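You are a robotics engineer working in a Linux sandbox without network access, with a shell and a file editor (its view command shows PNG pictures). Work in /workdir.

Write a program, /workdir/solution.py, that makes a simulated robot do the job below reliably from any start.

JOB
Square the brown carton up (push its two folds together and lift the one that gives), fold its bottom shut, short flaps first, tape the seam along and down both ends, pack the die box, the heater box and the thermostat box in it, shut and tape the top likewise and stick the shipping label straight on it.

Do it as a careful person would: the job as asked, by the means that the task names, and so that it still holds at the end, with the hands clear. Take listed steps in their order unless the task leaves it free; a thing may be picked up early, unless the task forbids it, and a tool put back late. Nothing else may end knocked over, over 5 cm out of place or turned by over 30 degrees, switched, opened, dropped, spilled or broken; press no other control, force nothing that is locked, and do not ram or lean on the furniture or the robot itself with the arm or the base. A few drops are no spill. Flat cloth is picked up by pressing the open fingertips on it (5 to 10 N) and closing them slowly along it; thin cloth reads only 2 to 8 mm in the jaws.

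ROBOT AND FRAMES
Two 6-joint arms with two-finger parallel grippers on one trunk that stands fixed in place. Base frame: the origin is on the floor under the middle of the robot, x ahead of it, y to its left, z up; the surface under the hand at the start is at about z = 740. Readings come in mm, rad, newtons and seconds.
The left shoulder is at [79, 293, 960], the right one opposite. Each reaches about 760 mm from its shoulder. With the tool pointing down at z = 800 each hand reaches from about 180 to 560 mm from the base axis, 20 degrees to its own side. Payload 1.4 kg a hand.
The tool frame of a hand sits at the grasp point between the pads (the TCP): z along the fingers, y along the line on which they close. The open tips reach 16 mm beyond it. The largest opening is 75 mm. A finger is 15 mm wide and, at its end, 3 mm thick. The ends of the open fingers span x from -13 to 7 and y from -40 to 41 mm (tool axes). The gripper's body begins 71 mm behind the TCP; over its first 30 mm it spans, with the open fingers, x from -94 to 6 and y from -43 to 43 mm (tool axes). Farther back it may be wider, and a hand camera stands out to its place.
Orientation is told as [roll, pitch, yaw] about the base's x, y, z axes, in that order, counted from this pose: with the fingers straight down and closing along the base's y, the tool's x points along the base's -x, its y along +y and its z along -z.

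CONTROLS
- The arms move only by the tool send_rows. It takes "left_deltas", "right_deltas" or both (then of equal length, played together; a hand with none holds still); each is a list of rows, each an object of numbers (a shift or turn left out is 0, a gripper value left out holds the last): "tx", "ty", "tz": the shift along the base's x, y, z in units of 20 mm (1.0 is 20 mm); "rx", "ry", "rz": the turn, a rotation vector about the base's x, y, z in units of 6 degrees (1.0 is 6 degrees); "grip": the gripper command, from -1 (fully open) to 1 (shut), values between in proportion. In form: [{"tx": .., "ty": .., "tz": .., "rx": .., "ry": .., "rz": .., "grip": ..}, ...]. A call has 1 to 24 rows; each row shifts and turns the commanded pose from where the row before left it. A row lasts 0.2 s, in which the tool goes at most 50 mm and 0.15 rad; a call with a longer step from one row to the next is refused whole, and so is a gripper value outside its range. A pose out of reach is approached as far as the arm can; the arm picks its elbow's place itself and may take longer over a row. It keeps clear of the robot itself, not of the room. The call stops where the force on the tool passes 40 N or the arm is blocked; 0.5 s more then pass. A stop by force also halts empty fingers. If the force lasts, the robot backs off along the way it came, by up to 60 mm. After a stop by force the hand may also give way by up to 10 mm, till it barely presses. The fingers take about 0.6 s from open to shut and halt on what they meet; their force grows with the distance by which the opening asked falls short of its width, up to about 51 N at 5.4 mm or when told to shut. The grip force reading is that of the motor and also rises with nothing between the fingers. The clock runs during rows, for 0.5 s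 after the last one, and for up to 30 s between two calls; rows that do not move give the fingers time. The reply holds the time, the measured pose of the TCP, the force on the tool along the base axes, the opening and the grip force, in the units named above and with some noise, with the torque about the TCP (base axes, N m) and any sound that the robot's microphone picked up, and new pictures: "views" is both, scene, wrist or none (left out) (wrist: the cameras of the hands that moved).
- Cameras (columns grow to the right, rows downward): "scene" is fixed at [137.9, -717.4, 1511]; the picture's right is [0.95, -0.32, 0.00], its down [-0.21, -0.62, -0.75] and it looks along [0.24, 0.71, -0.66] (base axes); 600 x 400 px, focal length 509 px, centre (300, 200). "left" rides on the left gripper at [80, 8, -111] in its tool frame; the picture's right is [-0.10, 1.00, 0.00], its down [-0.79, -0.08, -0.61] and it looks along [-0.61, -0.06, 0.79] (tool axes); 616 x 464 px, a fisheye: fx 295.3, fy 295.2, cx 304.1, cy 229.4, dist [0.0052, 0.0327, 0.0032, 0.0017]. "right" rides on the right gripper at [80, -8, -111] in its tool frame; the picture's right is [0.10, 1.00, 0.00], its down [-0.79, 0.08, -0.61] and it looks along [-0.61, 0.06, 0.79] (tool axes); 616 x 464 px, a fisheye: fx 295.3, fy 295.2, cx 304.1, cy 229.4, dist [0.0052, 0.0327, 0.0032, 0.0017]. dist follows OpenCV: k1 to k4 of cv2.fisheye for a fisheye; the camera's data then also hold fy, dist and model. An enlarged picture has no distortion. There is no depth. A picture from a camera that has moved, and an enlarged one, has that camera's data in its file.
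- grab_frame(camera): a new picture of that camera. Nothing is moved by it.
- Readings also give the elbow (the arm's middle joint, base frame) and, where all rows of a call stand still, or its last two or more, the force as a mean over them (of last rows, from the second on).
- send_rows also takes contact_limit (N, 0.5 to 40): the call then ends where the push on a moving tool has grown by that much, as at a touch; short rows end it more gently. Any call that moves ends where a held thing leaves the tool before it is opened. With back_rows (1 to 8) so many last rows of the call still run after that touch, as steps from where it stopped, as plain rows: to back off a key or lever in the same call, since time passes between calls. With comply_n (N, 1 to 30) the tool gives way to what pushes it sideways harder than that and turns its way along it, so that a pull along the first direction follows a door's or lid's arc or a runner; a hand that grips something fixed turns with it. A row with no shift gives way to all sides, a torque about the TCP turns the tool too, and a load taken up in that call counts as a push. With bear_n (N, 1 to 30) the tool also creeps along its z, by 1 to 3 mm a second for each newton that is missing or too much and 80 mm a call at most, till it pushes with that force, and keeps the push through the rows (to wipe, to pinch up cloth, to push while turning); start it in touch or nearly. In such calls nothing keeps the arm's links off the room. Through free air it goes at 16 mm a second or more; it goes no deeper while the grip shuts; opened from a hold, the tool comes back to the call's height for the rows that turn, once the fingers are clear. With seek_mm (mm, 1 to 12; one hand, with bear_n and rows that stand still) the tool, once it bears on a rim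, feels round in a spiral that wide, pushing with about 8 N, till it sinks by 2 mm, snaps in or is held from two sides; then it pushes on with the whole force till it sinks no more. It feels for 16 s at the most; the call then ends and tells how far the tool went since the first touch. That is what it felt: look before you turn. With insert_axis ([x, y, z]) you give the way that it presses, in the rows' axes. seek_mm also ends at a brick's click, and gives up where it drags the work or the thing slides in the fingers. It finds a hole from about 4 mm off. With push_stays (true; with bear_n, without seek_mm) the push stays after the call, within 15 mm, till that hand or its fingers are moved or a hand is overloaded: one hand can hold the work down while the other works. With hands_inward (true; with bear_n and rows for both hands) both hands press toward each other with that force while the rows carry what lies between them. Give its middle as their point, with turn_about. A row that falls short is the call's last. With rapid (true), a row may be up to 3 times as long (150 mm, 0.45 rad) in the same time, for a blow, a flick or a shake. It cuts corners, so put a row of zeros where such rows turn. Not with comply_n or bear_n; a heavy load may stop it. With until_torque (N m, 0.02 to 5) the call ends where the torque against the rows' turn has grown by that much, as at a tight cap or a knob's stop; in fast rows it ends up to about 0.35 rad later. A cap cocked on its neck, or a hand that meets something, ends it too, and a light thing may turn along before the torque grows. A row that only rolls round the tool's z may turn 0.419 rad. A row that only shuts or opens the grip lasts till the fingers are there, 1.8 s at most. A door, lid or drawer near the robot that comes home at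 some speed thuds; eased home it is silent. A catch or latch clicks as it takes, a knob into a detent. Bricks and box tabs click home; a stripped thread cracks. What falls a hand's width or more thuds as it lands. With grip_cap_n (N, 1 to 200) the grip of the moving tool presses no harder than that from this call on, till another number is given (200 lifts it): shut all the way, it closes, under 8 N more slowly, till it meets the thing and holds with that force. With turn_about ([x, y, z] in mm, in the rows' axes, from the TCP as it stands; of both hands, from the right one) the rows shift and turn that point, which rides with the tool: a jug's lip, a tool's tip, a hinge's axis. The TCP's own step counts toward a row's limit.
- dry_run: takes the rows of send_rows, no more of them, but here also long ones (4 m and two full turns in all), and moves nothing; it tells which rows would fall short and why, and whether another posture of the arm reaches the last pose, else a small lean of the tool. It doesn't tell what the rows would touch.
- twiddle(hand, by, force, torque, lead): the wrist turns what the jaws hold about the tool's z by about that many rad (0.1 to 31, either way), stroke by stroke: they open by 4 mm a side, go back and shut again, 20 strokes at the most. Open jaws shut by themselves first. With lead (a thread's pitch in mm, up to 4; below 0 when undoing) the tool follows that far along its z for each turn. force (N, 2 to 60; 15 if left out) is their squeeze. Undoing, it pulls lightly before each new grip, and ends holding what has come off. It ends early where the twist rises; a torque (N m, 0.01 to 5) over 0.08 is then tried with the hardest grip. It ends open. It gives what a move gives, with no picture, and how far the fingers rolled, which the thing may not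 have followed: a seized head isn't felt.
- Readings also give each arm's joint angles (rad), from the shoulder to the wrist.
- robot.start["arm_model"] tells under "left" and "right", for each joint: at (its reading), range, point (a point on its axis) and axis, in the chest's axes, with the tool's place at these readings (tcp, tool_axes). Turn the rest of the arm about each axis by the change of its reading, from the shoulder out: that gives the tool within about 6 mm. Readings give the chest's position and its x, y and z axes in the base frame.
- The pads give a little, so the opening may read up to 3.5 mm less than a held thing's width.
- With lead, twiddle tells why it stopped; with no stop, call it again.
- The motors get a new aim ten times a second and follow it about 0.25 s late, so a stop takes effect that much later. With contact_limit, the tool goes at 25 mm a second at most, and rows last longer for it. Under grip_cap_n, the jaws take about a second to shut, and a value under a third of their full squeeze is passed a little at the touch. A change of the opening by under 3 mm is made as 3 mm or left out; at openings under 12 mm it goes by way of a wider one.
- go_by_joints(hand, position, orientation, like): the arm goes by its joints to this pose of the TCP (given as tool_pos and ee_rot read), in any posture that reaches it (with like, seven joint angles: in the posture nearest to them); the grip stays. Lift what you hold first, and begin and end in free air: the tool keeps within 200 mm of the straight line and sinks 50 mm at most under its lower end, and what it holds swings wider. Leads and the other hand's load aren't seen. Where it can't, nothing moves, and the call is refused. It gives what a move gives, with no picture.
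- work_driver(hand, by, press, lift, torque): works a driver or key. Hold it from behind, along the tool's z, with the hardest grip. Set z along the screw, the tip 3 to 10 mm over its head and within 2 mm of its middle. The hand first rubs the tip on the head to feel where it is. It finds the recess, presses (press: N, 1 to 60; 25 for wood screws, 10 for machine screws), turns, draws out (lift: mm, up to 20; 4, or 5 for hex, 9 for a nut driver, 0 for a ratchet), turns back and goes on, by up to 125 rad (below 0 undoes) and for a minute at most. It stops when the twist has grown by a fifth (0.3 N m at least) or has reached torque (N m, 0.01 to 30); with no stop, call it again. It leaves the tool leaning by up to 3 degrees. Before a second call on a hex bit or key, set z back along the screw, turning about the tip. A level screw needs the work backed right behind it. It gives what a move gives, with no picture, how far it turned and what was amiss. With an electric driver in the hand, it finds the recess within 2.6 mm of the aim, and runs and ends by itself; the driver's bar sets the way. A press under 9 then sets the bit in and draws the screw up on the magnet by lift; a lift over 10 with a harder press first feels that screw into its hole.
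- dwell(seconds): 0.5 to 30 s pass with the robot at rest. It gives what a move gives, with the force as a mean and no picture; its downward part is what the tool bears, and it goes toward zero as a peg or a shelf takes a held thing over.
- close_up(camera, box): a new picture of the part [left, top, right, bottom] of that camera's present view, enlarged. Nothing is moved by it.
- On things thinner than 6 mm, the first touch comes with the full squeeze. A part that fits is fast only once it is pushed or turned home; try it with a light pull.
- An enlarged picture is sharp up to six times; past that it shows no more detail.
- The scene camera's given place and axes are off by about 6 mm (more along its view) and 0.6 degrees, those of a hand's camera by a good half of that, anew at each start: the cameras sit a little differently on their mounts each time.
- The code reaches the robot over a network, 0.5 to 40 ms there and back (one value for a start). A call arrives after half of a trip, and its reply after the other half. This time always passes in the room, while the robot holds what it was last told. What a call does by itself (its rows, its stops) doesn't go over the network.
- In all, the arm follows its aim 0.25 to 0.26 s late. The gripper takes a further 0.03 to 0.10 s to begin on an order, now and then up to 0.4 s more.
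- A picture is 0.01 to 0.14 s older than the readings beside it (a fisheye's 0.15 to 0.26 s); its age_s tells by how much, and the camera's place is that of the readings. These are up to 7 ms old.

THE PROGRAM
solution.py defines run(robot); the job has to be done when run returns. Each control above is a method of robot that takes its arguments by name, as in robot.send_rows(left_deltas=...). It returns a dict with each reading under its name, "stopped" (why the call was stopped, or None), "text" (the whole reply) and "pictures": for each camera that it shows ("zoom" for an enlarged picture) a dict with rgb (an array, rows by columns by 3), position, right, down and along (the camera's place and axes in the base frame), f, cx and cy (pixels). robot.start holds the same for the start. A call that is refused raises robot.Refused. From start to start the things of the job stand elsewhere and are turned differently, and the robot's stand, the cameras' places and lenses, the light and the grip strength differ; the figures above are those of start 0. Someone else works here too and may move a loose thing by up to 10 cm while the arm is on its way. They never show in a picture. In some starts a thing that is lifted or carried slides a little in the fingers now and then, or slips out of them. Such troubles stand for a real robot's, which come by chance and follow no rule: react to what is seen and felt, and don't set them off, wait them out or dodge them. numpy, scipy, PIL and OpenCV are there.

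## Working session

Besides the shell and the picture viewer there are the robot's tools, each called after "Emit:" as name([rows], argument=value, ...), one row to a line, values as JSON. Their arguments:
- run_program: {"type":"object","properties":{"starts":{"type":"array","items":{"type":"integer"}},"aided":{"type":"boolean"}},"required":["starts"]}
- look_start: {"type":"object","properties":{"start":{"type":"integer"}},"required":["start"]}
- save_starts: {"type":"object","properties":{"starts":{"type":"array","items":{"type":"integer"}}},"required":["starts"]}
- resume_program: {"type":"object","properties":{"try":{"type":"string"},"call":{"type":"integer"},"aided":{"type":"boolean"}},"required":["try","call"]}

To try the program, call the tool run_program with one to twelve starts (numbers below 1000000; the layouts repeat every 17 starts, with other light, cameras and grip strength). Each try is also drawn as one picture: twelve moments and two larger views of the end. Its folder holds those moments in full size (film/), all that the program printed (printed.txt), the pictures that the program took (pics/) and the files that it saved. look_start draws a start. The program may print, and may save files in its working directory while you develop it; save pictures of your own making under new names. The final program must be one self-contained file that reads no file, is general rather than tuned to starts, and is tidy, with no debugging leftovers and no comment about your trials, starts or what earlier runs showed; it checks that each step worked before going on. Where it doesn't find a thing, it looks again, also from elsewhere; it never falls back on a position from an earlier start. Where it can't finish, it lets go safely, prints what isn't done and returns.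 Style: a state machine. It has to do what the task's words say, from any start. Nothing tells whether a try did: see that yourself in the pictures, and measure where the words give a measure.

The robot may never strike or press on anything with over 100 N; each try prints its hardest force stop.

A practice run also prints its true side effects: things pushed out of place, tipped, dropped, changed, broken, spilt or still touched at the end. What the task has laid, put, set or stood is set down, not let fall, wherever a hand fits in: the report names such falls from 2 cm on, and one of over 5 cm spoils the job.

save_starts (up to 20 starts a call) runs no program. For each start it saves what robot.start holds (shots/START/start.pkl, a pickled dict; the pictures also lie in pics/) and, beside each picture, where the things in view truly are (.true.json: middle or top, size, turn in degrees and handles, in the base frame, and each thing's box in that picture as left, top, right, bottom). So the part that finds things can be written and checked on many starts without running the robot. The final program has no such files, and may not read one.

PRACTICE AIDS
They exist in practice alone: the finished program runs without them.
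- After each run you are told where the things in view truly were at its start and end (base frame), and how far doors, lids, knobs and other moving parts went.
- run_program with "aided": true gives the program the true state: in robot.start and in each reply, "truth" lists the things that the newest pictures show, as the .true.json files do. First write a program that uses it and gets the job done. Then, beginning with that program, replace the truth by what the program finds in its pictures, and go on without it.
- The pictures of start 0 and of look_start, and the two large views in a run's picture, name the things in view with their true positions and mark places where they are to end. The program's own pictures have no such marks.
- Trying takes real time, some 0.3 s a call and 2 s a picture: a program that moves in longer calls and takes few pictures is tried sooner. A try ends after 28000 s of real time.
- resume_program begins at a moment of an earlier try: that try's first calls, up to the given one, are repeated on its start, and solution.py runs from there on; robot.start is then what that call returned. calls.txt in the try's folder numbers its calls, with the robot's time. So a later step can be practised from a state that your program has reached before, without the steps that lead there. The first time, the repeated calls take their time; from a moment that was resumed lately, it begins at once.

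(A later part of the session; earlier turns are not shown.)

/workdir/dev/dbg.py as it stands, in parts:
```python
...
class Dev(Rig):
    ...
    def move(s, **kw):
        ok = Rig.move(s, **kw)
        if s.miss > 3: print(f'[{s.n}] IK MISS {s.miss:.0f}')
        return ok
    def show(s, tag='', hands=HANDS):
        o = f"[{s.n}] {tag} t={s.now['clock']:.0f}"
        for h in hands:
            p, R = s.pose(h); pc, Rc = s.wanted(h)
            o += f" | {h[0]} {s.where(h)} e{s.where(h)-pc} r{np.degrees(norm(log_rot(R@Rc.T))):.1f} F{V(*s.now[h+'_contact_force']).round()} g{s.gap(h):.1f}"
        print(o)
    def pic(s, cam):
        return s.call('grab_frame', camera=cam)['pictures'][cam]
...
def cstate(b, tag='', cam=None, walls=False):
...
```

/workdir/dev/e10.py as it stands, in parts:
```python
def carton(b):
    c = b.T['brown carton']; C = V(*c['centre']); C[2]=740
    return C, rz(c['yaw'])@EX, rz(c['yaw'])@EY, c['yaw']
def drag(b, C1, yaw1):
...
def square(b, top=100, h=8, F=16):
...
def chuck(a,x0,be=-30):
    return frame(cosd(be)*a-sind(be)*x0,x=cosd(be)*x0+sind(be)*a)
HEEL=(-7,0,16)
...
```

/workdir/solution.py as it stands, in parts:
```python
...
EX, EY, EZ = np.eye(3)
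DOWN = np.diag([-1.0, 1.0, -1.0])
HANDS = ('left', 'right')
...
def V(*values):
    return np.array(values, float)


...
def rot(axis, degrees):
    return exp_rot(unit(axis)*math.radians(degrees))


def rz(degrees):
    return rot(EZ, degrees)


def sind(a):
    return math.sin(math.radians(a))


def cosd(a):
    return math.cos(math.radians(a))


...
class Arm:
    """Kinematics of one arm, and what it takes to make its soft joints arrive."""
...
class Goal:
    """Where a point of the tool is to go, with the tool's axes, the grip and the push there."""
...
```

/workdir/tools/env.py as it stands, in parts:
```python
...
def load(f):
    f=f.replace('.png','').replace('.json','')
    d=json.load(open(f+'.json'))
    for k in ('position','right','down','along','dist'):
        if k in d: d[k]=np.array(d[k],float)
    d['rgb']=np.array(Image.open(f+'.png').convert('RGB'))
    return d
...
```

```bash
cd /workdir && cat dev/base.py dev/kin.py dev/cam.py dev/dbg.py dev/e10.py
```

```text
import math
import numpy as np
import cv2
from scipy.spatial.transform import Rotation

EX, EY, EZ = np.eye(3)
DOWN = np.diag([-1.0, 1.0, -1.0])
HANDS = ('left', 'right')
TABLE = 740.0
TIP = 16.0


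def V(*values):
    return np.array(values, float)


def unit(v):
    return np.asarray(v, float)/np.linalg.norm(v)


def norm(v):
    return float(np.linalg.norm(v))


def exp_rot(v):
    return cv2.Rodrigues(np.asarray(v, float))[0]


def log_rot(R):
    v = V(R[2, 1] - R[1, 2], R[0, 2] - R[2, 0], R[1, 0] - R[0, 1])/2
    s, c = norm(v), (R[0, 0] + R[1, 1] + R[2, 2] - 1)/2
    if c < -0.95:
        return Rotation.from_matrix(R).as_rotvec()
    return v if s < 1e-9 else v*(math.atan2(s, c)/s)


def rot(axis, degrees):
    return exp_rot(unit(axis)*math.radians(degrees))


def rz(degrees):
    return rot(EZ, degrees)


def sind(a):
    return math.sin(math.radians(a))


def cosd(a):
    return math.cos(math.radians(a))


def heading(v):
    return math.degrees(math.atan2(v[1], v[0]))


def wrap(a, period=360.0):
    return (a + period/2) % period - period/2


def frame(z, y=None, x=None):
    """Tool axes from the fingers' direction and a wish for the y or the x axis."""
    z = unit(z)
    x = unit(np.cross(y, z)) if y is not None else unit(np.asarray(x, float) - z*np.dot(x, z))
    return np.column_stack([x, np.cross(z, x), z])


class Trouble(Exception):
    """A step did not work."""
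class Arm:
    """Kinematics of one arm, and what it takes to make its soft joints arrive."""
    JOINTS = [0, 1, 3, 4, 5, 6]
    STIFFNESS = V(80, 80, 80, 10, 10, 10)
    FRICTION = V(6, 24, 20, 24, 14, 14)*1e-3

    def __init__(self, model, chest):
        self.at = V(*model['at'])[self.JOINTS]
        self.range = np.array(model['range'])[self.JOINTS]
        self.points = np.array(model['point'])[self.JOINTS] + chest
        self.axes = np.array([unit(model['axis'][j]) for j in self.JOINTS])
        self.tcp = V(*model['tcp']) + chest
        u, _, vt = np.linalg.svd(np.array(model['tool_axes']).T)
        self.tool = u @ vt
        self.base = self.points[0]
        self.lag = {1: self.FRICTION.copy(), -1: -self.FRICTION}
        self.side = np.zeros(6)
        self.q = self.at.copy()
        self.sent = self.fk(self.q)[:2]
        self.effort = np.zeros(6)
        self.load = None

    def fk(self, q):
        R, t = np.eye(3), np.zeros(3)
        points, axes = np.empty((6, 3)), np.empty((6, 3))
        for i in range(6):
            points[i], axes[i] = R @ self.points[i] + t, R @ self.axes[i]
            R = R @ exp_rot(self.axes[i]*(q[i] - self.at[i]))
            t = points[i] - R @ self.points[i]
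        return R @ self.tcp + t, R @ self.tool, points, axes

    @staticmethod
    def levers(point, points, axes):
        d = point - points
        return axes[:, [1, 2, 0]]*d[:, [2, 0, 1]] - axes[:, [2, 0, 1]]*d[:, [1, 2, 0]]

    def ik(self, p, R, q=None, margin=0.04, steps=30):
        """Joint angles nearest to q for this pose, and how far (mm) they miss it."""
        q = np.array(self.at if q is None else q)
        low, high = self.range[:, 0] + margin, self.range[:, 1] - margin
        for _ in range(steps):
            at, axes_now, points, axes = self.fk(q)
            e = np.concatenate([(p - at)/150, log_rot(R @ axes_now.T)])
            if norm(e) < 5e-4:
                break
            J = np.vstack([self.levers(at, points, axes).T/150, axes.T])
            dq = J.T @ np.linalg.solve(J @ J.T + 2e-3*np.eye(6), e)
            held = ((q <= low) & (dq < 0)) | ((q >= high) & (dq > 0))
            if held.any():
                J[:, held] = 0
                dq = J.T @ np.linalg.solve(J @ J.T + 2e-2*np.eye(6), e)
            q = np.clip(q + dq*min(1.0, 0.4/(np.abs(dq).max() + 1e-9)), low, high)
        return q, 150*norm(e)

    def bend(self, q, force, point):
        """How far the joints must be wound up to exert this force at a point (tool axes)."""
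        p, R, points, axes = self.fk(q)
        torque = self.levers(p + R @ point, points, axes) @ force/1000
        if self.load is not None:
            weight, centre = self.load
            torque = torque + self.levers(p + R @ centre, points, axes)[:, 2]*weight/1000
        return torque/self.STIFFNESS

    def aim(self, q, effort):
        """The pose to command so that the joints come to q."""
        self.side = np.clip(self.side + (q - self.q)/0.004, -1, 1)
        self.q, self.effort = q, effort
        share = (self.side + 1)/2
        lag = share*self.lag[1] + (1 - share)*self.lag[-1]
        return self.fk(np.clip(q + lag + effort, self.range[:, 0] + 0.004, self.range[:, 1] - 0.004))[:2]


class Goal:
    """Where a point of the tool is to go, with the tool's axes, the grip and the push there."""

    def __init__(self, at=None, R=None, grip=None, push=None, point=(0, 0, TIP), q=None):
        self.at, self.R, self.grip, self.q = at, R, grip, q
        self.push = np.zeros(3) if push is None else np.asarray(push, float)
        self.point = np.asarray(point, float)


class Rig:
    """Both arms: turns goals into rows and keeps the readings."""

    def __init__(self, robot):
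        self.robot = robot
        self.now = robot.start
        chest = V(*robot.start['chest position'])
        self.arm = {h: Arm(robot.start['arm_model'][h], chest) for h in HANDS}
        for h in HANDS:
            self.take_over(h)

    def call(self, name, **arguments):
        reply = getattr(self.robot, name)(**arguments)
        if 'left_tool_pos' in reply:
            self.now = reply
        return reply

    def pose(self, h):
        return V(*self.now[h + '_tool_pos']), Rotation.from_euler('xyz', self.now[h + '_ee_rot']).as_matrix() @ DOWN

    def where(self, h, point=(0, 0, TIP)):
        p, R = self.pose(h)
        return p + R @ V(*point)

    def wanted(self, h, point=(0, 0, TIP)):
        p, R = self.arm[h].fk(self.arm[h].q)[:2]
        return p + R @ V(*point), R

    def joints(self, h):
        return self.arm[h].ik(*self.pose(h), V(*self.now[h + '_joint angles'])[Arm.JOINTS], margin=-0.2, steps=3)[0]

    def gap(self, h):
        return self.now[h + '_finger_gap']

    def take_over(self, h):
        """Goes on from the measured pose, as the robot does after a stop."""
        arm = self.arm[h]
        arm.q, arm.sent, arm.side, arm.effort = self.joints(h), self.pose(h), np.zeros(6), np.zeros(6)

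    def leg(self, h, goal, speed, turn):
        """Number of rows to a goal, and the joints as a function of the share of the way."""
        arm = self.arm[h]
        q0 = arm.q
        p0, R0 = self.wanted(h, goal.point)
        if goal.q is not None:
            p, R = arm.fk(goal.q)[:2]
            far = max(norm(p + R @ goal.point - p0)/speed, math.degrees(np.abs(goal.q - q0).max())/turn)
            return far/0.2, lambda s: q0 + s*(goal.q - q0)
        shift = np.zeros(3) if goal.at is None else goal.at - p0
        swing = np.zeros(3) if goal.R is None else log_rot(goal.R @ R0.T)

        def joints(s):
            R = exp_rot(s*swing) @ R0
            q, miss = arm.ik(p0 + s*shift - R @ goal.point, R, arm.q)
            self.miss = max(self.miss, miss)
            return q
        return max(norm(shift)/speed, math.degrees(norm(swing))/turn)/0.2, joints

    def move(self, speed=200, turn=40, hold=0, settle=0, **ways):
        """Moves the named hands through their goals, in step; False if the robot stopped."""
        ways = {h: w if isinstance(w, list) else [w] for h, w in ways.items() if w}
        rows = {h: [] for h in ways}
        self.miss = 0.0
        for k in range(max(map(len, ways.values()))):
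            goals = {h: w[min(k, len(w) - 1)] for h, w in ways.items()}
            legs = {h: self.leg(h, g, speed, turn) for h, g in goals.items()}
            count = max(1, math.ceil(max(leg[0] for leg in legs.values()) - 0.05))
            effort = {h: self.arm[h].effort for h in ways}
            for i in range(1, count + 1):
                aims = {}
                for h, g in goals.items():
                    arm, s = self.arm[h], i/count
                    q = legs[h][1](s)
                    aims[h] = arm.aim(q, (1 - s)*effort[h] + s*arm.bend(q, g.push, g.point))
                self.add_rows(rows, aims, {h: g.grip for h, g in goals.items()})
        for h in rows:
            rows[h] += [{'tx': 0.0}]*hold
        if not self.send(rows):
            return False
        if settle:
            self.settle(list(ways), settle)
        return True

    def add_rows(self, rows, aims, grips):
        steps = {h: np.concatenate([(p - self.arm[h].sent[0])/20, np.degrees(log_rot(R @ self.arm[h].sent[1].T))/6])
                 for h, (p, R) in aims.items()}
        parts = math.ceil(max(max(norm(s[:3])/2.48, norm(s[3:])/1.42, 1e-6) for s in steps.values()))
        for h, step in steps.items():
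            row = dict(zip(('tx', 'ty', 'tz', 'rx', 'ry', 'rz'), map(float, step/parts)))
            if grips.get(h) is not None:
                row['grip'] = float(grips[h])
            rows[h] += [row]*parts
            self.arm[h].sent = aims[h]

    def send(self, rows):
        for i in range(0, len(next(iter(rows.values()))), 24):
            reply = self.call('send_rows', **{h + '_deltas': r[i:i + 24] for h, r in rows.items()})
            if reply['stopped']:
                for h in rows:
                    self.take_over(h)
                return False
        return True

    def settle(self, hands, within=1.5):
        """In free air: learns the joints' lag from what is left over, and makes up for it."""
        for _ in range(3):
            aims = {}
            for h in hands:
                arm = self.arm[h]
                q, there = arm.q, self.joints(h)
                error = q - there
                for side in (1, -1):
                    arm.lag[side] = arm.lag[side] + np.where(arm.side*side > 0.95, np.clip(error, -0.02, 0.02), 0)*0.8
                    arm.lag[side] = np.clip(arm.lag[side], side*arm.FRICTION - 0.03, side*arm.FRICTION + 0.03)
                if norm(self.where(h) - self.wanted(h)[0]) > within:
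                    arm.side = np.where(np.abs(error) > 0.002, np.sign(error), arm.side*0.5)
                    aims[h] = arm.aim(q, arm.effort)
            if not aims:
                return
            rows = {h: [] for h in aims}
            self.add_rows(rows, aims, {})
            self.send(rows)
            hands = list(aims)
def project(pic, P):
    """Pixels of base-frame points."""
    d = np.asarray(P, float) - pic['position']
    x, y, z = d @ pic['right'], d @ pic['down'], d @ pic['along']
    if pic.get('model') == 'fisheye':
        r = np.hypot(x, y) + 1e-9
        t = np.arctan2(r, z); k = pic['dist']
        s = t*(1 + k[0]*t**2 + k[1]*t**4 + k[2]*t**6 + k[3]*t**8)/r
        return np.stack([pic['cx'] + pic['f']*x*s, pic['cy'] + pic['fy']*y*s], -1)
    z = np.maximum(z, 1e-3)
    return np.stack([pic['cx'] + pic['f']*x/z, pic['cy'] + pic['f']*y/z], -1)

def rays(pic, uv):
    uv = np.asarray(uv, float)
    x = (uv[..., 0]-pic['cx'])/pic['f']; y = (uv[..., 1]-pic['cy'])/pic.get('fy', pic['f'])
    z = np.ones_like(x)
    if pic.get('model') == 'fisheye':
        r = np.hypot(x, y) + 1e-9; t = r.copy(); k = pic['dist']
        for _ in range(8):
            t = t - (t*(1 + k[0]*t**2 + k[1]*t**4 + k[2]*t**6 + k[3]*t**8) - r)/(1 + 3*k[0]*t**2 + 5*k[1]*t**4 + 7*k[2]*t**6 + 9*k[3]*t**8)
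        x, y, z = x*np.sin(t)/r, y*np.sin(t)/r, np.cos(t)
    d = x[..., None]*pic['right'] + y[..., None]*pic['down'] + z[..., None]*pic['along']
    return d/np.linalg.norm(d, axis=-1, keepdims=True)

def on_plane(pic, uv, z):
    d = rays(pic, uv)
    return pic['position'] + d*((z - pic['position'][2])/d[..., 2])[..., None]

def rectify(pic, origin, ax, ay, nx, ny, step, img=None):
    """Picture of the plane origin + i*step*ax + j*step*ay."""
    i, j = np.meshgrid(np.arange(nx), np.arange(ny))
    P = origin + step*(i[..., None]*ax + j[..., None]*ay)
    uv = (project(pic, P) - 0.5).astype(np.float32)
    return cv2.remap(pic['rgb'] if img is None else img, uv[..., 0], uv[..., 1], cv2.INTER_LINEAR)
np.set_printoptions(precision=1, suppress=True, linewidth=200)
class Dev(Rig):
    def __init__(s, robot):
        s.T = {}; s.newest = []; s.n = 0
        s.note(robot.start); Rig.__init__(s, robot)
    def note(s, r):
        if r.get('truth'):
            s.newest = r['truth']
            for t in r['truth']: s.T[t['name'].replace('brown carton ', '')] = t
    def call(s, name, **kw):
        s.n += 1
        r = Rig.call(s, name, **kw); s.note(r)
        if r.get('stopped'): print(f'[{s.n}] STOPPED', r['stopped'])
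        extra = [l for l in r['text'].split('\n') if not l.startswith(('left_','right_','clock','chest','left joints','right joints','stopped','truth','stops so far'))]
        if extra and name=='send_rows': print(f'[{s.n}] TEXT', extra)
        return r
    def move(s, **kw):
        ok = Rig.move(s, **kw)
        if s.miss > 3: print(f'[{s.n}] IK MISS {s.miss:.0f}')
        return ok
    def show(s, tag='', hands=HANDS):
        o = f"[{s.n}] {tag} t={s.now['clock']:.0f}"
        for h in hands:
            p, R = s.pose(h); pc, Rc = s.wanted(h)
            o += f" | {h[0]} {s.where(h)} e{s.where(h)-pc} r{np.degrees(norm(log_rot(R@Rc.T))):.1f} F{V(*s.now[h+'_contact_force']).round()} g{s.gap(h):.1f}"
        print(o)
    def pic(s, cam):
        return s.call('grab_frame', camera=cam)['pictures'][cam]
    def zoom(s, cam, box):
        w, h = (600, 400) if cam == 'scene' else (616, 464)
        return s.call('close_up', camera=cam, box=[int(v) for v in np.clip(box, 0, [w, h, w, h])])['pictures']['zoom']
def cstate(b, tag='', cam=None, walls=False):
    if cam: b.pic(cam)
    T = b.T; o = []
    names = {t['name'].replace('brown carton ', '') for t in b.newest}
    if 'brown carton' in names: t = T['brown carton']; o.append(f"C{t['centre']} yaw{t['yaw']} tilt{t['tilt']}")
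    if 'inside' in names and 'brown carton' not in names: t = T['inside']; o.append(f"in{t['top']} yaw{t['yaw']}")
    for n in sorted(names):
        t = T[n]
        if 'now' in t and (not walls or 'wall' in n): o.append(''.join(w[0] if w!='back' else 'k' for w in n.split()[:2])+f"={t['now']:.0f}")
    print(f'[{b.n}]', tag, ' '.join(o))
def carton(b):
    c = b.T['brown carton']; C = V(*c['centre']); C[2]=740
    return C, rz(c['yaw'])@EX, rz(c['yaw'])@EY, c['yaw']
def drag(b, C1, yaw1):
    C,u,v,yaw=carton(b)
    def pts(s,out,z,F=0):
        c=C+s*(C1-C); y=yaw+s*(yaw1-yaw); uu=rz(y)@EX; R=rz(y+90)@DOWN; vv=rz(y)@EY
        return Goal(c-(104+out[0])*uu+z[0]*EZ,rot(vv,-10)@R,1,push=F*uu), Goal(c+(244+out[1])*uu+z[1]*EZ,rot(vv,10)@R,1,push=-F*uu)
    def go(ps,**kw): b.move(left=[p[0] for p in ps],right=[p[1] for p in ps],**kw)
    go([pts(0,(10,10),(80,80)),pts(0,(10,10),(25,25))],settle=2)
    go([pts(0,(10,10),(-4,-4))],speed=60); b.show('down')
    z=V(*[b.where(h)[2]-740 for h in HANDS])
    go([pts(0,(10,10),z),pts(0,(-10,-10),z)],speed=30); b.show('touch')
    o=((C-104*u-b.where('left'))@u,(b.where('right')-C-244*u)@u); print(o)
    go([pts(0,o,z,3),pts(0,o,z,6)],speed=40); b.show('squeezed')
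    go([pts(0,o,z+18,6)]+[pts(s,o,z+18,6) for s in (0.33,0.67,1)],speed=60); b.show('carried'); cstate(b,cam='scene',walls=True)
    go([pts(1,o,z+4,6),pts(1,o,z+4),pts(1,(10,10),z+6),pts(1,(12,12),(40,40))],speed=60); cstate(b,f'want {C1} {yaw1}',cam='scene',walls=True)
def square(b, top=100, h=8, F=16):
    C,u,v,yaw=carton(b)
    R0 = rz(yaw+90)@DOWN
    RL = rot(v,-28)@R0; RR = rot(v,25)@R0
    L = C - 100*u; Rr = C + 240*u
    b.move(left=Goal(L-12*u+25*EZ,RL,1), right=Goal(Rr+18*u+25*EZ,RR,1),settle=2)
    b.move(left=Goal(L-12*u-4*EZ), right=Goal(Rr+18*u-4*EZ),speed=60); b.show('down')
    zr=b.where('right')[2]+0.32*b.now['right_contact_force'][2]
    dn=-7*EZ; Rr[2]=zr+h
    b.move(left=Goal(push=dn), right=Goal(Rr+12*u),speed=40); b.settle(['right'],0.7); b.show('near')
    L=b.where('left'); Rr=L+346*u; Rr[2]=zr+h
    b.move(right=Goal(Rr-18*u),speed=25); b.show('touch')
    P0=b.where('right'); print('span',(P0-b.where('left'))@u)
    if (P0-b.where('left'))@u<336: raise Trouble('over')
    b.move(left=[Goal(push=(F-4)*u*k/4+dn) for k in (1,2,3,4)], right=[Goal(P0,push=-F*u*k/4) for k in (1.5,2,3,4)],speed=50); b.show('push')
    H = P0-140*(cosd(2)*u+sind(2)*EZ)
    for a,F in ((8,16),(15,16),(25,12),(40,4),(55,2),(70,2),(85,2),(top,2)):
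        P = H+140*(cosd(a)*u+sind(a)*EZ); d=unit(P-L)
        b.move(left=Goal(R=rot(v,-max(28,a-60))@R0,push=max(0,F-4)*d+dn), right=Goal(P,rot(v,25+min(a,40)*0.3)@R0,push=-F*d),speed=60)
        if a in (8,15,25,55,85,top): b.show(f'a{a} chord {norm(b.where("right")-b.where("left")):.1f}'); cstate(b,cam='scene',walls=True)
        if a==25 and b.T['left wall']['now']<10: raise Trouble('flat')
    return C,u,v,H,L
def chuck(a,x0,be=-30):
    return frame(cosd(be)*a-sind(be)*x0,x=cosd(be)*x0+sind(be)*a)
HEEL=(-7,0,16)
def run(robot):
    b = Dev(robot)
    b.move(left=Goal(V(330,250,950)),right=Goal(V(330,-350,950)))
    b.pic('scene')
    drag(b,V(385,-95,740),-82)
    C,u,v,H,L=square(b,108)
    for a in (95,80,65,50):
        b.move(right=Goal(H+140*(cosd(a)*u+sind(a)*EZ)),speed=60); cstate(b,f'back{a}',cam='scene',walls=True)
    b.move(left=Goal(L-40*u+90*EZ), right=Goal(H+170*u+110*EZ),speed=80); cstate(b,'free',cam='scene')
    C,u,v,yaw=carton(b)
    M=C+74*EZ
    RL=chuck(u,sind(45)*v-cosd(45)*EZ); RR=rot(v,40)@rot(u,15)@rz(yaw+90)@DOWN
    b.move(left=Goal(M-125*u+10*EZ,RL,-1,point=HEEL), right=Goal(M+190*u,RR))
    b.move(left=Goal(M-104*u,point=HEEL), right=Goal(M+150*u),settle=2); cstate(b,cam='scene',walls=True)
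    b.move(left=Goal(M-104*u,point=HEEL), right=Goal(M+94*u),speed=50); b.show('touch'); cstate(b,cam='scene',walls=True)
    F=7
    b.move(left=[Goal(push=F*k*u,point=HEEL) for k in (0.5,1)], right=[Goal(M+102*u,push=-F*k*u) for k in (0.5,1)],speed=50); b.show('squeeze'); cstate(b,cam='scene',walls=True)
    def go(M,psi,**kw):
        b.move(left=Goal(M-104*u,chuck(u,sind(psi)*v-cosd(psi)*EZ),push=F*u,point=HEEL), right=Goal(M+102*u,push=-F*u),**kw); b.show(f'psi{psi}'); cstate(b,cam='scene',walls=True)
    go(M+45*EZ,45,speed=60); go(M+85*EZ,15,speed=60,turn=30); go(M+85*EZ,-45,turn=30); go(M+45*EZ,-45,speed=40)
    M=M+45*EZ
    b.move(left=Goal(M-104*u,point=HEEL), right=Goal(M+104*u),speed=50)
    b.move(left=Goal(M-150*u,point=HEEL), right=Goal(M+150*u),speed=80); cstate(b,'free',cam='scene')
```

View /workdir/runs/025_start7/film.png

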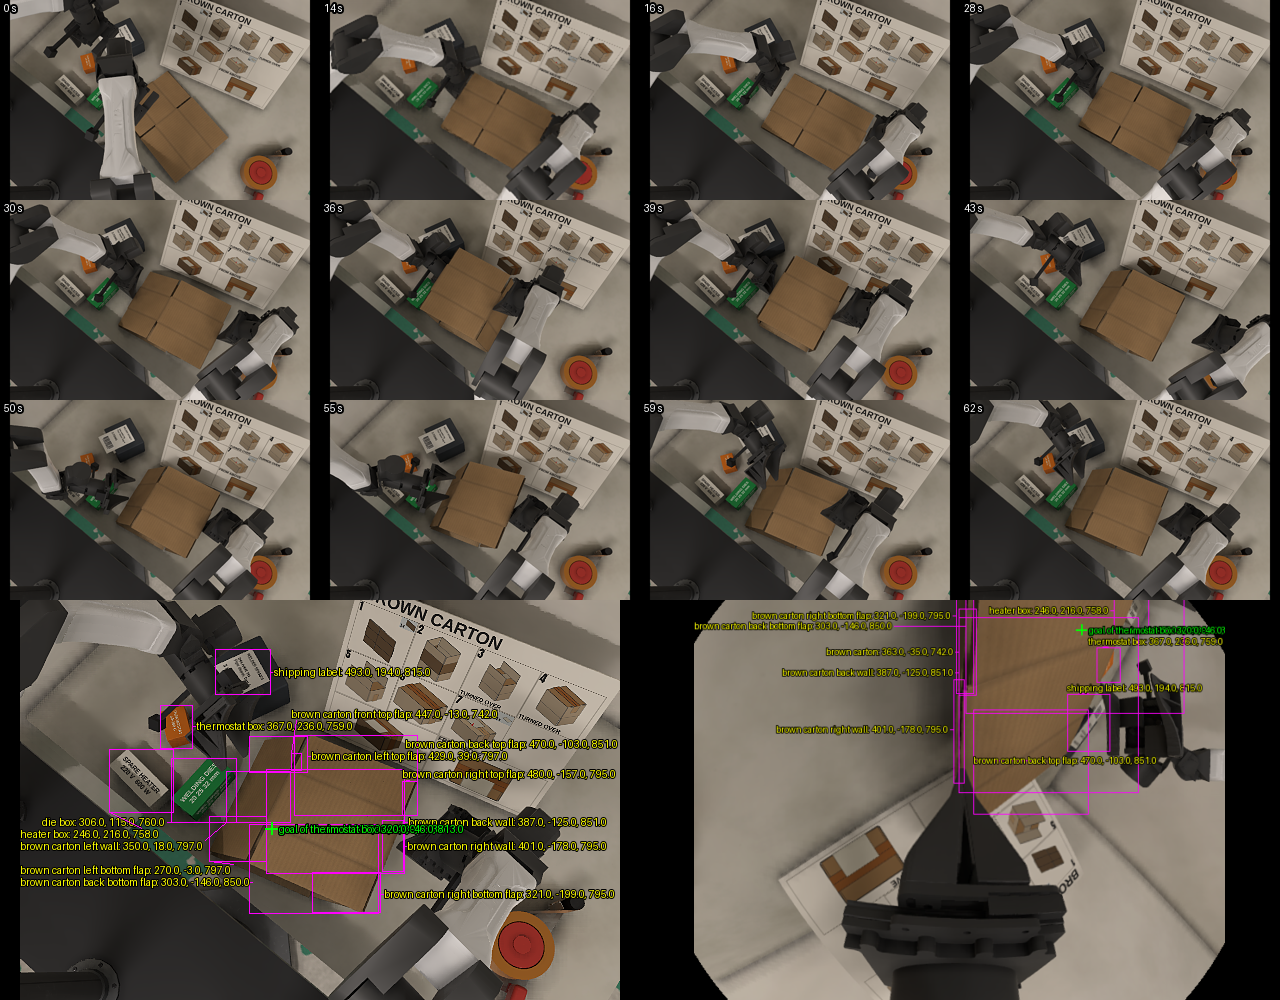

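```bash
cd /workdir && cat runs/025_start7/printed.txt | cut -c1-260; ls runs/025_start7/pics | head -80; cat runs/025_start7/calls.txt | cut -c1-100 | tail -70
```

```text
[7] down t=8 | l [419.   28.1 740.1] e[-1.6  1.   4.1] r0.1 F[0. 0. 6.] g0.0 | r [ 336.7 -330.4  738.7] e[-1.2  1.   2.7] r0.5 F[ 0. -1.  6.] g0.0
[8] touch t=10 | l [417.4  11.7 743.3] e[1.3 4.1 3.2] r0.4 F[-4.  4.  0.] g0.0 | r [ 340.2 -319.4  739.4] e[-2.2 -7.4  0.6] r1.3 F[ 1. -3.  0.] g0.0
(np.float64(-5.736779998867393), np.float64(-2.2773866579771678))
[9] squeezed t=11 | l [416.2  10.3 741.5] e[-0.8 -1.5  1.4] r0.1 F[3. 4. 2.] g0.0 | r [ 339.4 -318.4  739.4] e[-1.3  1.2  0.7] r0.4 F[ 2. -5. -1.] g0.0
[10] carried t=14 | l [373.    0.5 753. ] e[ 1.6 -1.8 -5.2] r1.0 F[ 2.  2. -3.] g0.0 | r [ 419.7 -332.1  759.2] e[1.  2.3 2.4] r0.8 F[-2. -5.  0.] g0.0
[11]  C[388.0, -96.0, 755.0] yaw-82.0 tilt1 kw=178 lw=2
[13] want [385. -95. 740.] -82 C[389.0, -96.0, 742.0] yaw-82.0 tilt0 kw=178 lw=2
[18] down t=20 | l [370.5  16.3 740.2] e[-3.   1.3  4.2] r0.9 F[-0.  2.  6.] g0.0 | r [ 423.8 -352.   739.8] e[-1.1 -0.5  3.8] r0.7 F[ 1. -1.  6.] g0.0
[22] near t=24 | l [370.1  17.4 738.3] e[-3.3  2.5  2.3] r0.9 F[-2.  2. 14.] g0.0 | r [ 422.8 -345.9  749.6] e[-1.2 -0.4  0. ] r0.1 F[ 2. -2. -1.] g0.0
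[23] touch t=26 | l [370.   17.5 738.3] e[-3.4  2.5  2.3] r0.9 F[-2.  2. 14.] g0.0 | r [ 423.6 -318.8  749.6] e[  7.9 -11.4   0. ] r2.4 F[ 4. -5. -0.] g0.0
span 340.46945353340357
[24] push t=27 | l [368.8  12.7 740.2] e[-4.6 -2.3  4.2] r0.9 F[-3. 12. 12.] g0.0 | r [ 422.4 -315.   750.1] e[-1.2  3.9  0.5] r0.7 F[ -1. -13.   1.] g0.0
[25] a8 chord 331.3 t=28 | l [369.   12.5 740.4] e[-4.4 -2.4  4.4] r0.9 F[-4. 13. 13.] g0.0 | r [ 424.8 -313.1  764.7] e[1.4 4.4 0.5] r0.9 F[  2. -15.  -1.] g0.0
[26]  C[389.0, -82.0, 742.0] yaw-81.0 tilt0 kw=172 lw=8
[27] a15 chord 329.3 t=29 | l [369.1  12.5 740.4] e[-4.3 -2.4  4.4] r0.9 F[-2. 14. 12.] g0.0 | r [ 424.2 -309.2  784.1] e[1.3 5.  3.1] r0.9 F[  2. -14.   1.] g0.0
[28]  C[389.0, -82.0, 742.0] yaw-81.0 tilt0 kw=164 lw=16
[29] a25 chord 326.4 t=30 | l [368.9  13.6 740. ] e[-4.5 -1.4  4. ] r0.9 F[-2.  9. 10.] g0.0 | r [ 423.1 -301.   808.1] e[1.3 4.9 4.2] r0.6 F[  2. -10.   1.] g0.0
[30]  C[389.0, -83.0, 742.0] yaw-81.0 tilt0 kw=153 lw=27
[32] a55 chord 313.1 t=32 | l [369.9  17.2 738.3] e[-3.5  2.3  2.3] r0.9 F[-2.  2. 15.] g0.0 | r [ 418.1 -267.2  860.2] e[ 2.8 -7.4  0.8] r1.9 F[ 3. -4.  1.] g0.0
[33]  C[389.0, -84.0, 745.0] yaw-81.0 tilt2 kw=131 lw=49 rw=49
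[35] a85 chord 259.6 t=35 | l [369.8  17.1 738.3] e[-3.6  2.2  2.3] r0.9 F[-1.  1. 14.] g0.0 | r [ 407.7 -194.3  884.3] e[ 1.9 -1.9  0.1] r1.1 F[ 4. -2.  1.] g0.0
[36]  C[389.0, -84.0, 743.0] yaw-81.0 tilt0 kw=95 lw=85 rw=85
[37] a108 chord 199.8 t=36 | l [372.2  13.5 750.1] e[-1.3 -1.4 14.1] r3.2 F[-1.  2. 21.] g0.0 | r [ 397.3 -137.3  878.7] e[-0.8  0.2  0.8] r0.5 F[ 4. -0.  1.] g0.0
[38]  C[390.0, -86.0, 751.0] yaw-81.0 tilt4 kw=66 lw=114 rw=114
[40] back95 C[391.0, -87.0, 750.0] yaw-81.0 tilt5 kw=78 lw=102 rw=102
[42] back80 C[391.0, -87.0, 750.0] yaw-81.0 tilt5 kw=93 lw=87 rw=87
[44] back65 C[391.0, -87.0, 749.0] yaw-81.0 tilt4 kw=108 lw=72 rw=72
[46] back50 C[391.0, -87.0, 749.0] yaw-81.0 tilt4 kw=123 lw=57 rw=57
[48] free C[391.0, -86.0, 742.0] yaw-81.0 tilt0 kw=127 fb=0 lb=0 lt=0 lw=53 rb=0 rt=-0 rw=53
[54]  C[390.0, -72.0, 742.0] yaw-81.0 tilt0 kw=124 lw=56 rw=56
[55] touch t=52 | l [378.3  23.2 810.7] e[-0.1  2.3  1. ] r0.5 F[-1.  2. -0.] g74.6 | r [ 413.1 -191.8  812.5] e[  7.4 -12.9  -1.5] r2.8 F[ 3. -4. -0.] g0.0
[56]  C[394.0, -65.0, 742.0] yaw-80.0 tilt0 kw=109 lw=71 rw=71
[57] squeeze t=53 | l [373.6  18.  811.5] e[-4.8 -2.9  1.8] r1.7 F[-1.  5. -1.] g74.6 | r [ 409.  -185.1  816.6] e[2.1 1.6 2.6] r0.6 F[ 0. -4.  1.] g0.0
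[58]  C[388.0, -78.0, 742.0] yaw-78.0 tilt0 kw=95 lw=85 rw=85
[59] psi45 t=55 | l [370.9   4.6 872.8] e[ -7.5 -16.3  18.1] r5.7 F[-1.  2. -2.] g74.6 | r [ 400.3 -174.4  865.4] e[-6.7 12.3  6.4] r3.4 F[ 1. -2. -2.] g0.0
[60]  C[370.0, -49.0, 770.0] yaw-75.0 tilt16 kw=130 lw=50 rw=50
[61] psi15 t=56 | l [378.   -2.3 919.7] e[  2.3 -22.7  26.5] r8.1 F[-0. -1. -2.] g74.6 | r [ 396.4 -169.2  908.3] e[-10.5  17.5   9.3] r5.0 F[-0. -1. -2.] g0.0
[62]  C[358.0, -18.0, 753.0] yaw-76.0 tilt6 kw=124 lw=56 rw=56
[63] psi-45 t=59 | l [371.    6.7 901.7] e[  1.  -12.8   7. ] r4.6 F[-3.  1.  1.] g74.6 | r [ 395.1 -168.6  909.4] e[-11.9  18.2  10.4] r5.3 F[-1.  0. -1.] g0.0
[64]  C[363.0, -35.0, 742.0] yaw-75.0 tilt0 kw=131 lw=49
[65] psi-45 t=60 | l [372.6   4.9 868.1] e[  2.7 -14.6  13.4] r4.4 F[1. 0. 1.] g74.6 | r [ 391.8 -167.8  867.3] e[-15.2  18.9   8.3] r5.8 F[ 0. -0.  1.] g0.0
[66]  C[363.0, -35.0, 742.0] yaw-75.0 tilt0 kw=131 lw=49
[69] free C[363.0, -35.0, 742.0] yaw-75.0 tilt0 kb=0 kt=0 kw=131 ft=0 lb=0 lt=0 lw=49 rb=-0 rt=-0 rw=49
000_left.json
000_left.png
000_right.json
000_right.png
000_scene.json
000_scene.png
002_scene.json
002_scene.png
013_scene.json
013_scene.png
015_scene.json
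015_scene.png
030_scene.json
030_scene.png
032_scene.json
032_scene.png
034_scene.json
034_scene.png
037_scene.json
037_scene.png
040_scene.json
040_scene.png
042_scene.json
042_scene.png
044_scene.json
044_scene.png
046_scene.json
046_scene.png
048_scene.json
048_scene.png
050_scene.json
050_scene.png
052_scene.json
052_scene.png
059_scene.json
059_scene.png
061_scene.json
061_scene.png
063_scene.json
063_scene.png
065_scene.json
065_scene.png
067_scene.json
067_scene.png
069_scene.json
069_scene.png
071_scene.json
071_scene.png
074_scene.json
074_scene.png
1 2.3 s send_rows
2 2.3 s grab_frame
3 4.9 s send_rows
4 5.6 s send_rows
5 6.5 s send_rows
6 7.2 s send_rows
7 8.3 s send_rows
8 9.9 s send_rows
9 10.8 s send_rows
10 13.6 s send_rows
11 13.6 s grab_frame
12 16.0 s send_rows
13 16.0 s grab_frame
14 17.1 s send_rows
15 17.9 s send_rows
16 18.6 s send_rows
17 19.4 s send_rows
18 20.5 s send_rows
19 21.4 s send_rows
20 22.2 s send_rows
21 22.9 s send_rows
22 23.6 s send_rows
23 25.8 s send_rows
24 27.3 s send_rows
25 28.2 s send_rows
26 28.3 s grab_frame
27 29.2 s send_rows
28 29.2 s grab_frame
29 30.2 s send_rows
30 30.2 s grab_frame
31 31.4 s send_rows
32 32.5 s send_rows
33 32.5 s grab_frame
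34 33.7 s send_rows
35 34.8 s send_rows
36 34.8 s grab_frame
37 36.4 s send_rows
38 36.4 s grab_frame
39 37.6 s send_rows
40 37.6 s grab_frame
41 38.7 s send_rows
42 38.8 s grab_frame
43 39.9 s send_rows
44 39.9 s grab_frame
45 41.1 s send_rows
46 41.1 s grab_frame
47 43.0 s send_rows
48 43.1 s grab_frame
49 47.2 s send_rows
50 48.1 s send_rows
51 48.8 s send_rows
52 49.7 s send_rows
53 50.5 s send_rows
54 50.5 s grab_frame
55 52.2 s send_rows
56 52.3 s grab_frame
57 53.2 s send_rows
58 53.2 s grab_frame
59 54.6 s send_rows
60 54.6 s grab_frame
61 56.2 s send_rows
62 56.2 s grab_frame
63 58.7 s send_rows
64 58.8 s grab_frame
65 60.3 s send_rows
66 60.3 s grab_frame
67 61.1 s send_rows
68 62.3 s send_rows
69 62.3 s grab_frame
```

View /workdir/start0/pics/000_scene.png

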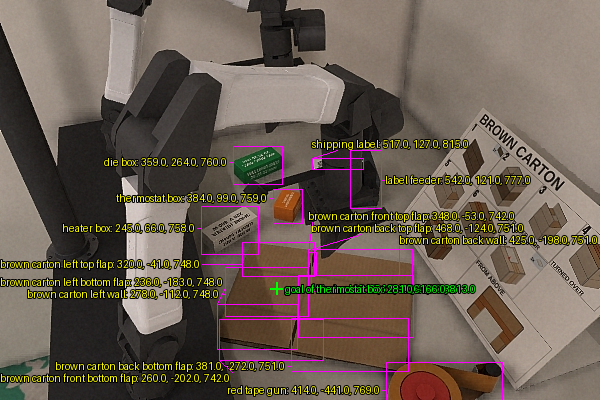

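```bash
cd /workdir && cat tools/mont.py && cat tools/aik.py && cat tools/env.py && python3 - <<'E'
from PIL import Image
fs=['052','059','061','063','065','067']
W=Image.new('RGB',(1500,900))
for i,f in enumerate(fs):
    im=Image.open(f'runs/025_start7/pics/{f}_scene.png').crop((130,50,480,365)).resize((500,450),Image.LANCZOS)
    W.paste(im,(i%3*500,i//3*450))
W.save('/tmp/m.png')
E
```

```text
#!/usr/bin/env python3
import sys
from PIL import Image, ImageDraw
# usage: mont.py out cols width files...
out=sys.argv[1]; cols=int(sys.argv[2]); w=int(sys.argv[3]); fs=sys.argv[4:]
ims=[Image.open(f).convert('RGB') for f in fs]
ims=[i.resize((w,int(i.height*w/i.width)),Image.LANCZOS) for i in ims]
h=max(i.height for i in ims)
rows=(len(ims)+cols-1)//cols
W=Image.new('RGB',(cols*w,rows*h))
for k,(i,f) in enumerate(zip(ims,fs)):
    d=ImageDraw.Draw(i); d.rectangle([0,0,150,12],fill=(0,0,0)); d.text((2,0),f.split('/')[-1][:-4],fill=(255,255,0))
    W.paste(i,((k%cols)*w,(k//cols)*h))
W.save(out)
exec(open('/workdir/tools/env.py').read())
np.set_printoptions(precision=1,suppress=True,linewidth=220)
LO=np.array([-2.583,-1.536,0.035,-1.536,0.035,-2.059]); HI=np.array([3.019,2.059,3.054,1.536,3.107,2.059])
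def aik(h,p,R):
    """p TCP; returns q, margin(deg; negative if infeasible), W, elbow, w4"""
    s=1 if h=='left' else -1
    x,z=R[:,0],R[:,2]
    W=p-166.35*z-44*x
    base=V(60,300*s,960)
    az=math.atan2(W[1]-base[1],W[0]-base[0]); r=V(math.cos(az),math.sin(az),0); l=V(-r[1],r[0],0)
    q5=math.acos(np.clip(-s*(z@l),-1,1)); P=math.atan2(z@r,z[2])
    if P<-1.0: P+=2*math.pi
    d=math.sin(P)*r+math.cos(P)*EZ; k=math.cos(P)*r-math.sin(P)*EZ
    w4=W-74*d; a=(w4-base)@r-20; b=w4[2]-base[2]
    L1,L2,off=264.0,math.hypot(60,245),math.atan2(60,245)
    c=(a*a+b*b-L1*L1-L2*L2)/(2*L1*L2)
    e=math.acos(np.clip(c,-1,1))
    q2=math.atan2(a,b)-math.atan2(L2*math.sin(e),L1+L2*math.cos(e)); q3=e+off
    q6=-s*math.atan2(np.cross(k,x)@z,k@x)
    q=V(-s*az,q2,q3,P-q2-q3,q5,q6)
    m=np.degrees(np.minimum(q-LO,HI-q)); 
    m[2]=min(m[2],math.degrees(e)-15) if c<1 else -(math.hypot(a,b)-L1-L2)-15
    el=base+20*r+L1*(math.sin(q2)*r+math.cos(q2)*EZ)
    return q,m,W,el,w4
def hand_spheres(gap=75):
    """(centre in tool axes, radius)"""
    S=[]
    for s in (1,-1):
        for z,x0,x1,t in ((13,-4,3,3),(0,-10,2,5),(-15,-20,0,8),(-30,-32,-2,10),(-48,-60,-5,13)):
            for x in (x0,x1): S.append((x,s*(gap/2+t),z,t))
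    for x in (-80,-44,-8):
        for y in (-29,29): S.append((x,y,-82,15))
    S+= [(-44,0,-110,30),(-44,0,-140,32),(-44,0,-166,45),(88,0,-125,18),(50,0,-120,10),(20,0,-115,10)]
    S=np.array(S,float); return S[:,:3],S[:,3]
def lowest(h,p,R,gap=75):
    C,r=hand_spheres(gap); q,m,W,el,w4=aik(h,p,R)
    return min(((p+C@R.T)[:,2]-r).min(), w4[2]-45)
def gunR(n,t,phi):
    u=cosd(phi)*n+sind(phi)*t; v=sind(phi)*n-cosd(phi)*t
    return np.column_stack([u,v,np.cross(u,v)])
def gunpose(roller,t,phi,gam,rev=False,gp=V(-62,-19,-4)):
    G=gunR(-EZ,t,phi); Rg=rot(EY,-gam)@(rz(180)@DOWN if rev else DOWN)
    return roller+G@(gp-V(141,-50,0)),G@Rg
import pickle, sys
sys.path.insert(0,'/workdir')
exec(open('/workdir/dev/base.py').read()); exec(open('/workdir/dev/kin.py').read())
st=pickle.load(open('/workdir/shots/0/start.pkl','rb'))
ARM={h:Arm(st['arm_model'][h],V(*st['chest position'])) for h in ('left','right')}
exec(open('/workdir/dev/cam.py').read())
import json
from PIL import Image, ImageDraw
def load(f):
    f=f.replace('.png','').replace('.json','')
    d=json.load(open(f+'.json'))
    for k in ('position','right','down','along','dist'):
        if k in d: d[k]=np.array(d[k],float)
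    d['rgb']=np.array(Image.open(f+'.png').convert('RGB'))
    return d
def truth(s):
    th={}
    for c in ['scene','left','right']:
        for t in json.load(open(f'/workdir/shots/{s}/pics/000_{c}.true.json'))['things']:
            th[t['name'].replace('brown carton ','')]=t
    return th
def grid(im,x0,y0,step,sy=1,every=20):
    im=Image.fromarray(im); d=ImageDraw.Draw(im,'RGBA')
    for x in range(int(np.ceil(x0/every))*every,int(x0+im.width*step),every):
        d.line([((x-x0)/step,0),((x-x0)/step,im.height)],fill=(0,255,255,70)); d.text(((x-x0)/step+1,0),str(x),fill=(255,255,0))
    for k in range(-50,50):
        y=k*every; r=(y-y0)*sy/step
        if 0<=r<im.height: d.line([(0,r),(im.width,r)],fill=(0,255,255,70)); d.text((0,r),str(y),fill=(255,255,0))
    return np.array(im)
```

View /tmp/m.png

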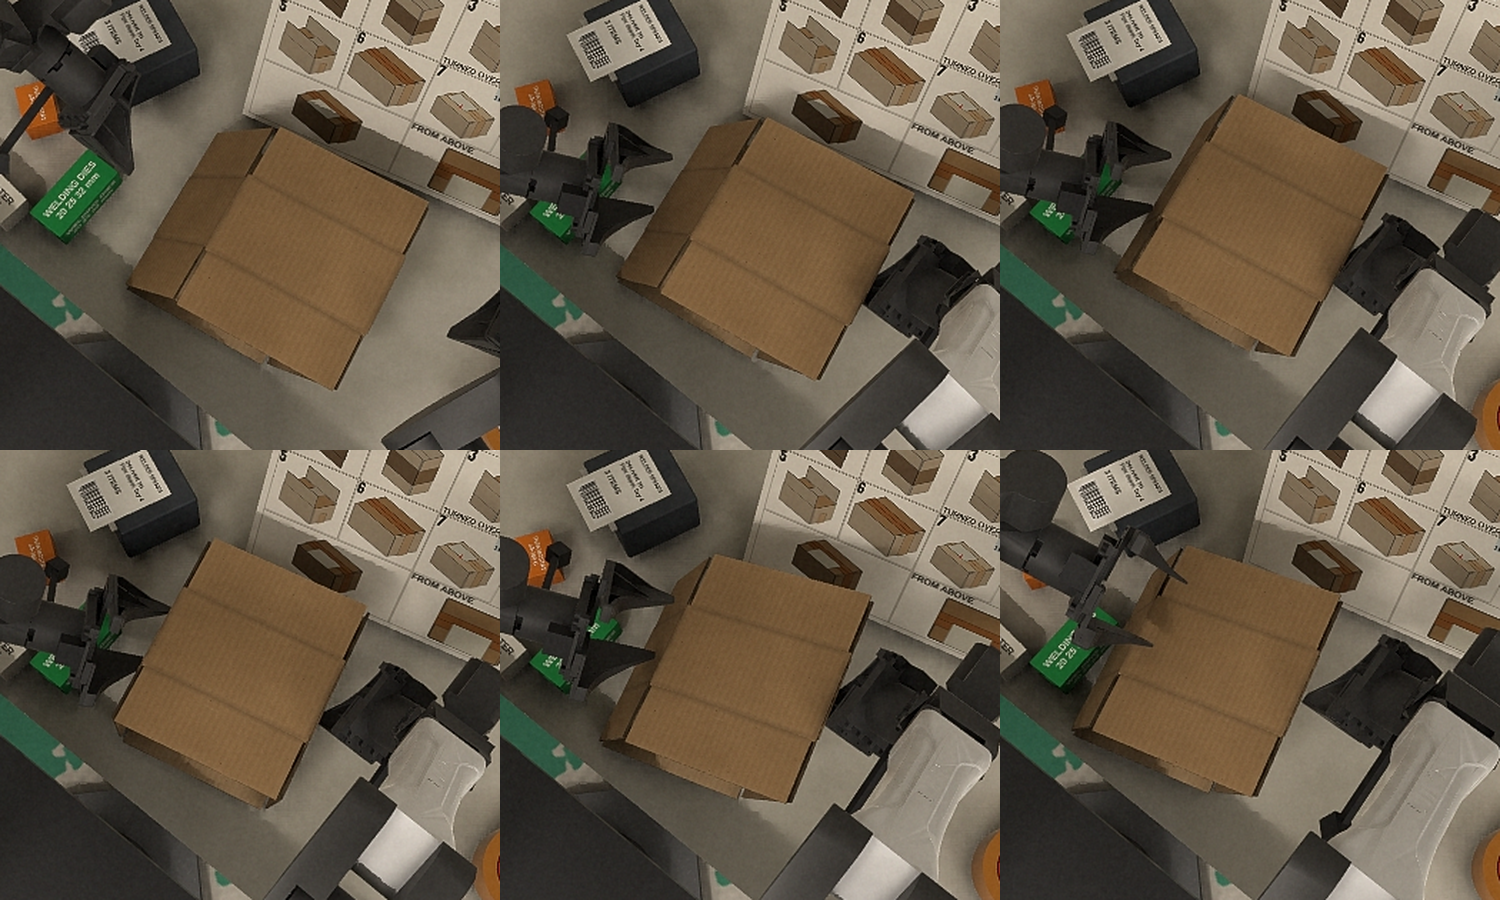

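```bash
cd /workdir && cat mk.sh && cat >> dev/dbg.py <<'E'
import pickle, base64
RESUME = None
def checkpoint(b, name, S):
    d = dict(n=b.n, T=b.T, newest=b.newest, now={k: v for k, v in b.now.items() if k not in ('pictures',)}, arms={h: b.arm[h].__dict__ for h in HANDS}, S=S, name=name)
    pickle.dump(d, open(f'ck_{name}.pkl', 'wb'))
    print(f'== CK {name} call {b.n}')
def stages(robot, *fs):
    S = {}; skip = None
    if RESUME:
        d = pickle.loads(base64.b64decode(RESUME))
        b = Dev.__new__(Dev); b.robot = robot; b.n = d['n']; b.T = d['T']; b.newest = d['newest']; b.now = d['now']; b.arm = {}
        for h in HANDS:
            a = Arm.__new__(Arm); a.__dict__.update(d['arms'][h]); b.arm[h] = a
        S = d['S']; skip = d['name']
        names = [f.__name__ for f in fs]
        if skip in names: fs = fs[names.index(skip)+1:]
    else:
        b = Dev(robot)
    for f in fs:
        f(b, S); checkpoint(b, f.__name__, S)
E
cat > mk.sh <<'E'
#!/bin/bash
# usage: [CK=runs/NNN/ck_x.pkl] ./mk.sh a b c
cd /workdir
: > solution.py
for f in "$@"; do cat dev/$f.py >> solution.py; done
if [ -n "$CK" ]; then f=$(ls $CK); echo "RESUME = '$(base64 -w0 $f)'" >> solution.py; python3 -c "import pickle,sys;d=pickle.load(open('$f','rb'));print('$f','call',d['n'])"; fi
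python3 -m py_compile solution.py
E
python3 - <<'E'
s=open('/workdir/dev/e10.py').read()
s=s[:s.index('def run(robot)')]
open('/workdir/dev/lib.py','w').write(s)
E
cat > dev/e12.py <<'E'
def opened(b,S):
    b.move(left=Goal(V(330,250,950)),right=Goal(V(330,-350,950)))
    b.pic('scene')
    drag(b,V(385,-125,740),-85)
    C,u,v,H,L=square(b,108)
    b.move(right=Goal(H+140*(cosd(80)*u+sind(80)*EZ)),speed=60)
    b.move(right=Goal(H+140*(cosd(50)*u+sind(50)*EZ)),speed=60)
    b.move(left=Goal(L-40*u+90*EZ), right=Goal(H+170*u+110*EZ),speed=80); cstate(b,'free',cam='scene')
def clamp(b,S):
    C,u,v,yaw=carton(b)
    M=C+74*EZ
    RL=chuck(u,sind(45)*v-cosd(45)*EZ); RR=rot(v,55)@rz(yaw+90)@DOWN
    b.move(left=Goal(M-125*u+10*EZ,RL,-1,point=HEEL), right=Goal(M+190*u,RR))
    b.move(left=Goal(M-104*u,point=HEEL), right=Goal(M+165*u),settle=2); cstate(b,cam='scene',walls=True)
    b.move(left=Goal(M-104*u,point=HEEL), right=Goal(M+90*u),speed=50); b.show('touch'); cstate(b,cam='scene',walls=True)
    F=12
    b.move(left=[Goal(push=F*k*u,point=HEEL) for k in (0.3,0.6,1)], right=[Goal(M+102*u,push=-F*k*u) for k in (0.3,0.6,1)],speed=50); b.show('squeeze'); cstate(b,cam='scene',walls=True)
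    S.update(M=M,u=u,v=v,F=F)
def turned(b,S):
    M,u,v,F=[S[k] for k in 'M u v F'.split()]
    def go(M,psi,**kw):
        b.move(left=Goal(M-104*u,chuck(u,sind(psi)*v-cosd(psi)*EZ),push=F*u,point=HEEL), right=Goal(M+102*u,push=-F*u),**kw); b.show(f'psi{psi}'); cstate(b,cam='scene',walls=True)
    go(M+15*EZ,45,speed=40);go(M+45*EZ,45,speed=60); go(M+75*EZ,15,speed=60,turn=30); go(M+75*EZ,-45,turn=30); go(M+45*EZ,-45,speed=40)
    M=M+45*EZ
    b.move(left=Goal(M-104*u,point=HEEL), right=Goal(M+104*u),speed=50)
    b.move(left=Goal(M-150*u,point=HEEL), right=Goal(M+150*u),speed=80); cstate(b,'free',cam='scene')
def run(robot): stages(robot,opened,clamp,turned)
E
./mk.sh base kin cam dbg lib e12
```

```text
#!/bin/bash
cd /workdir; out=solution.py; : > $out; for f in "$@"; do cat dev/$f.py >> $out; echo >> $out; done; python3 -m py_compile $out
```

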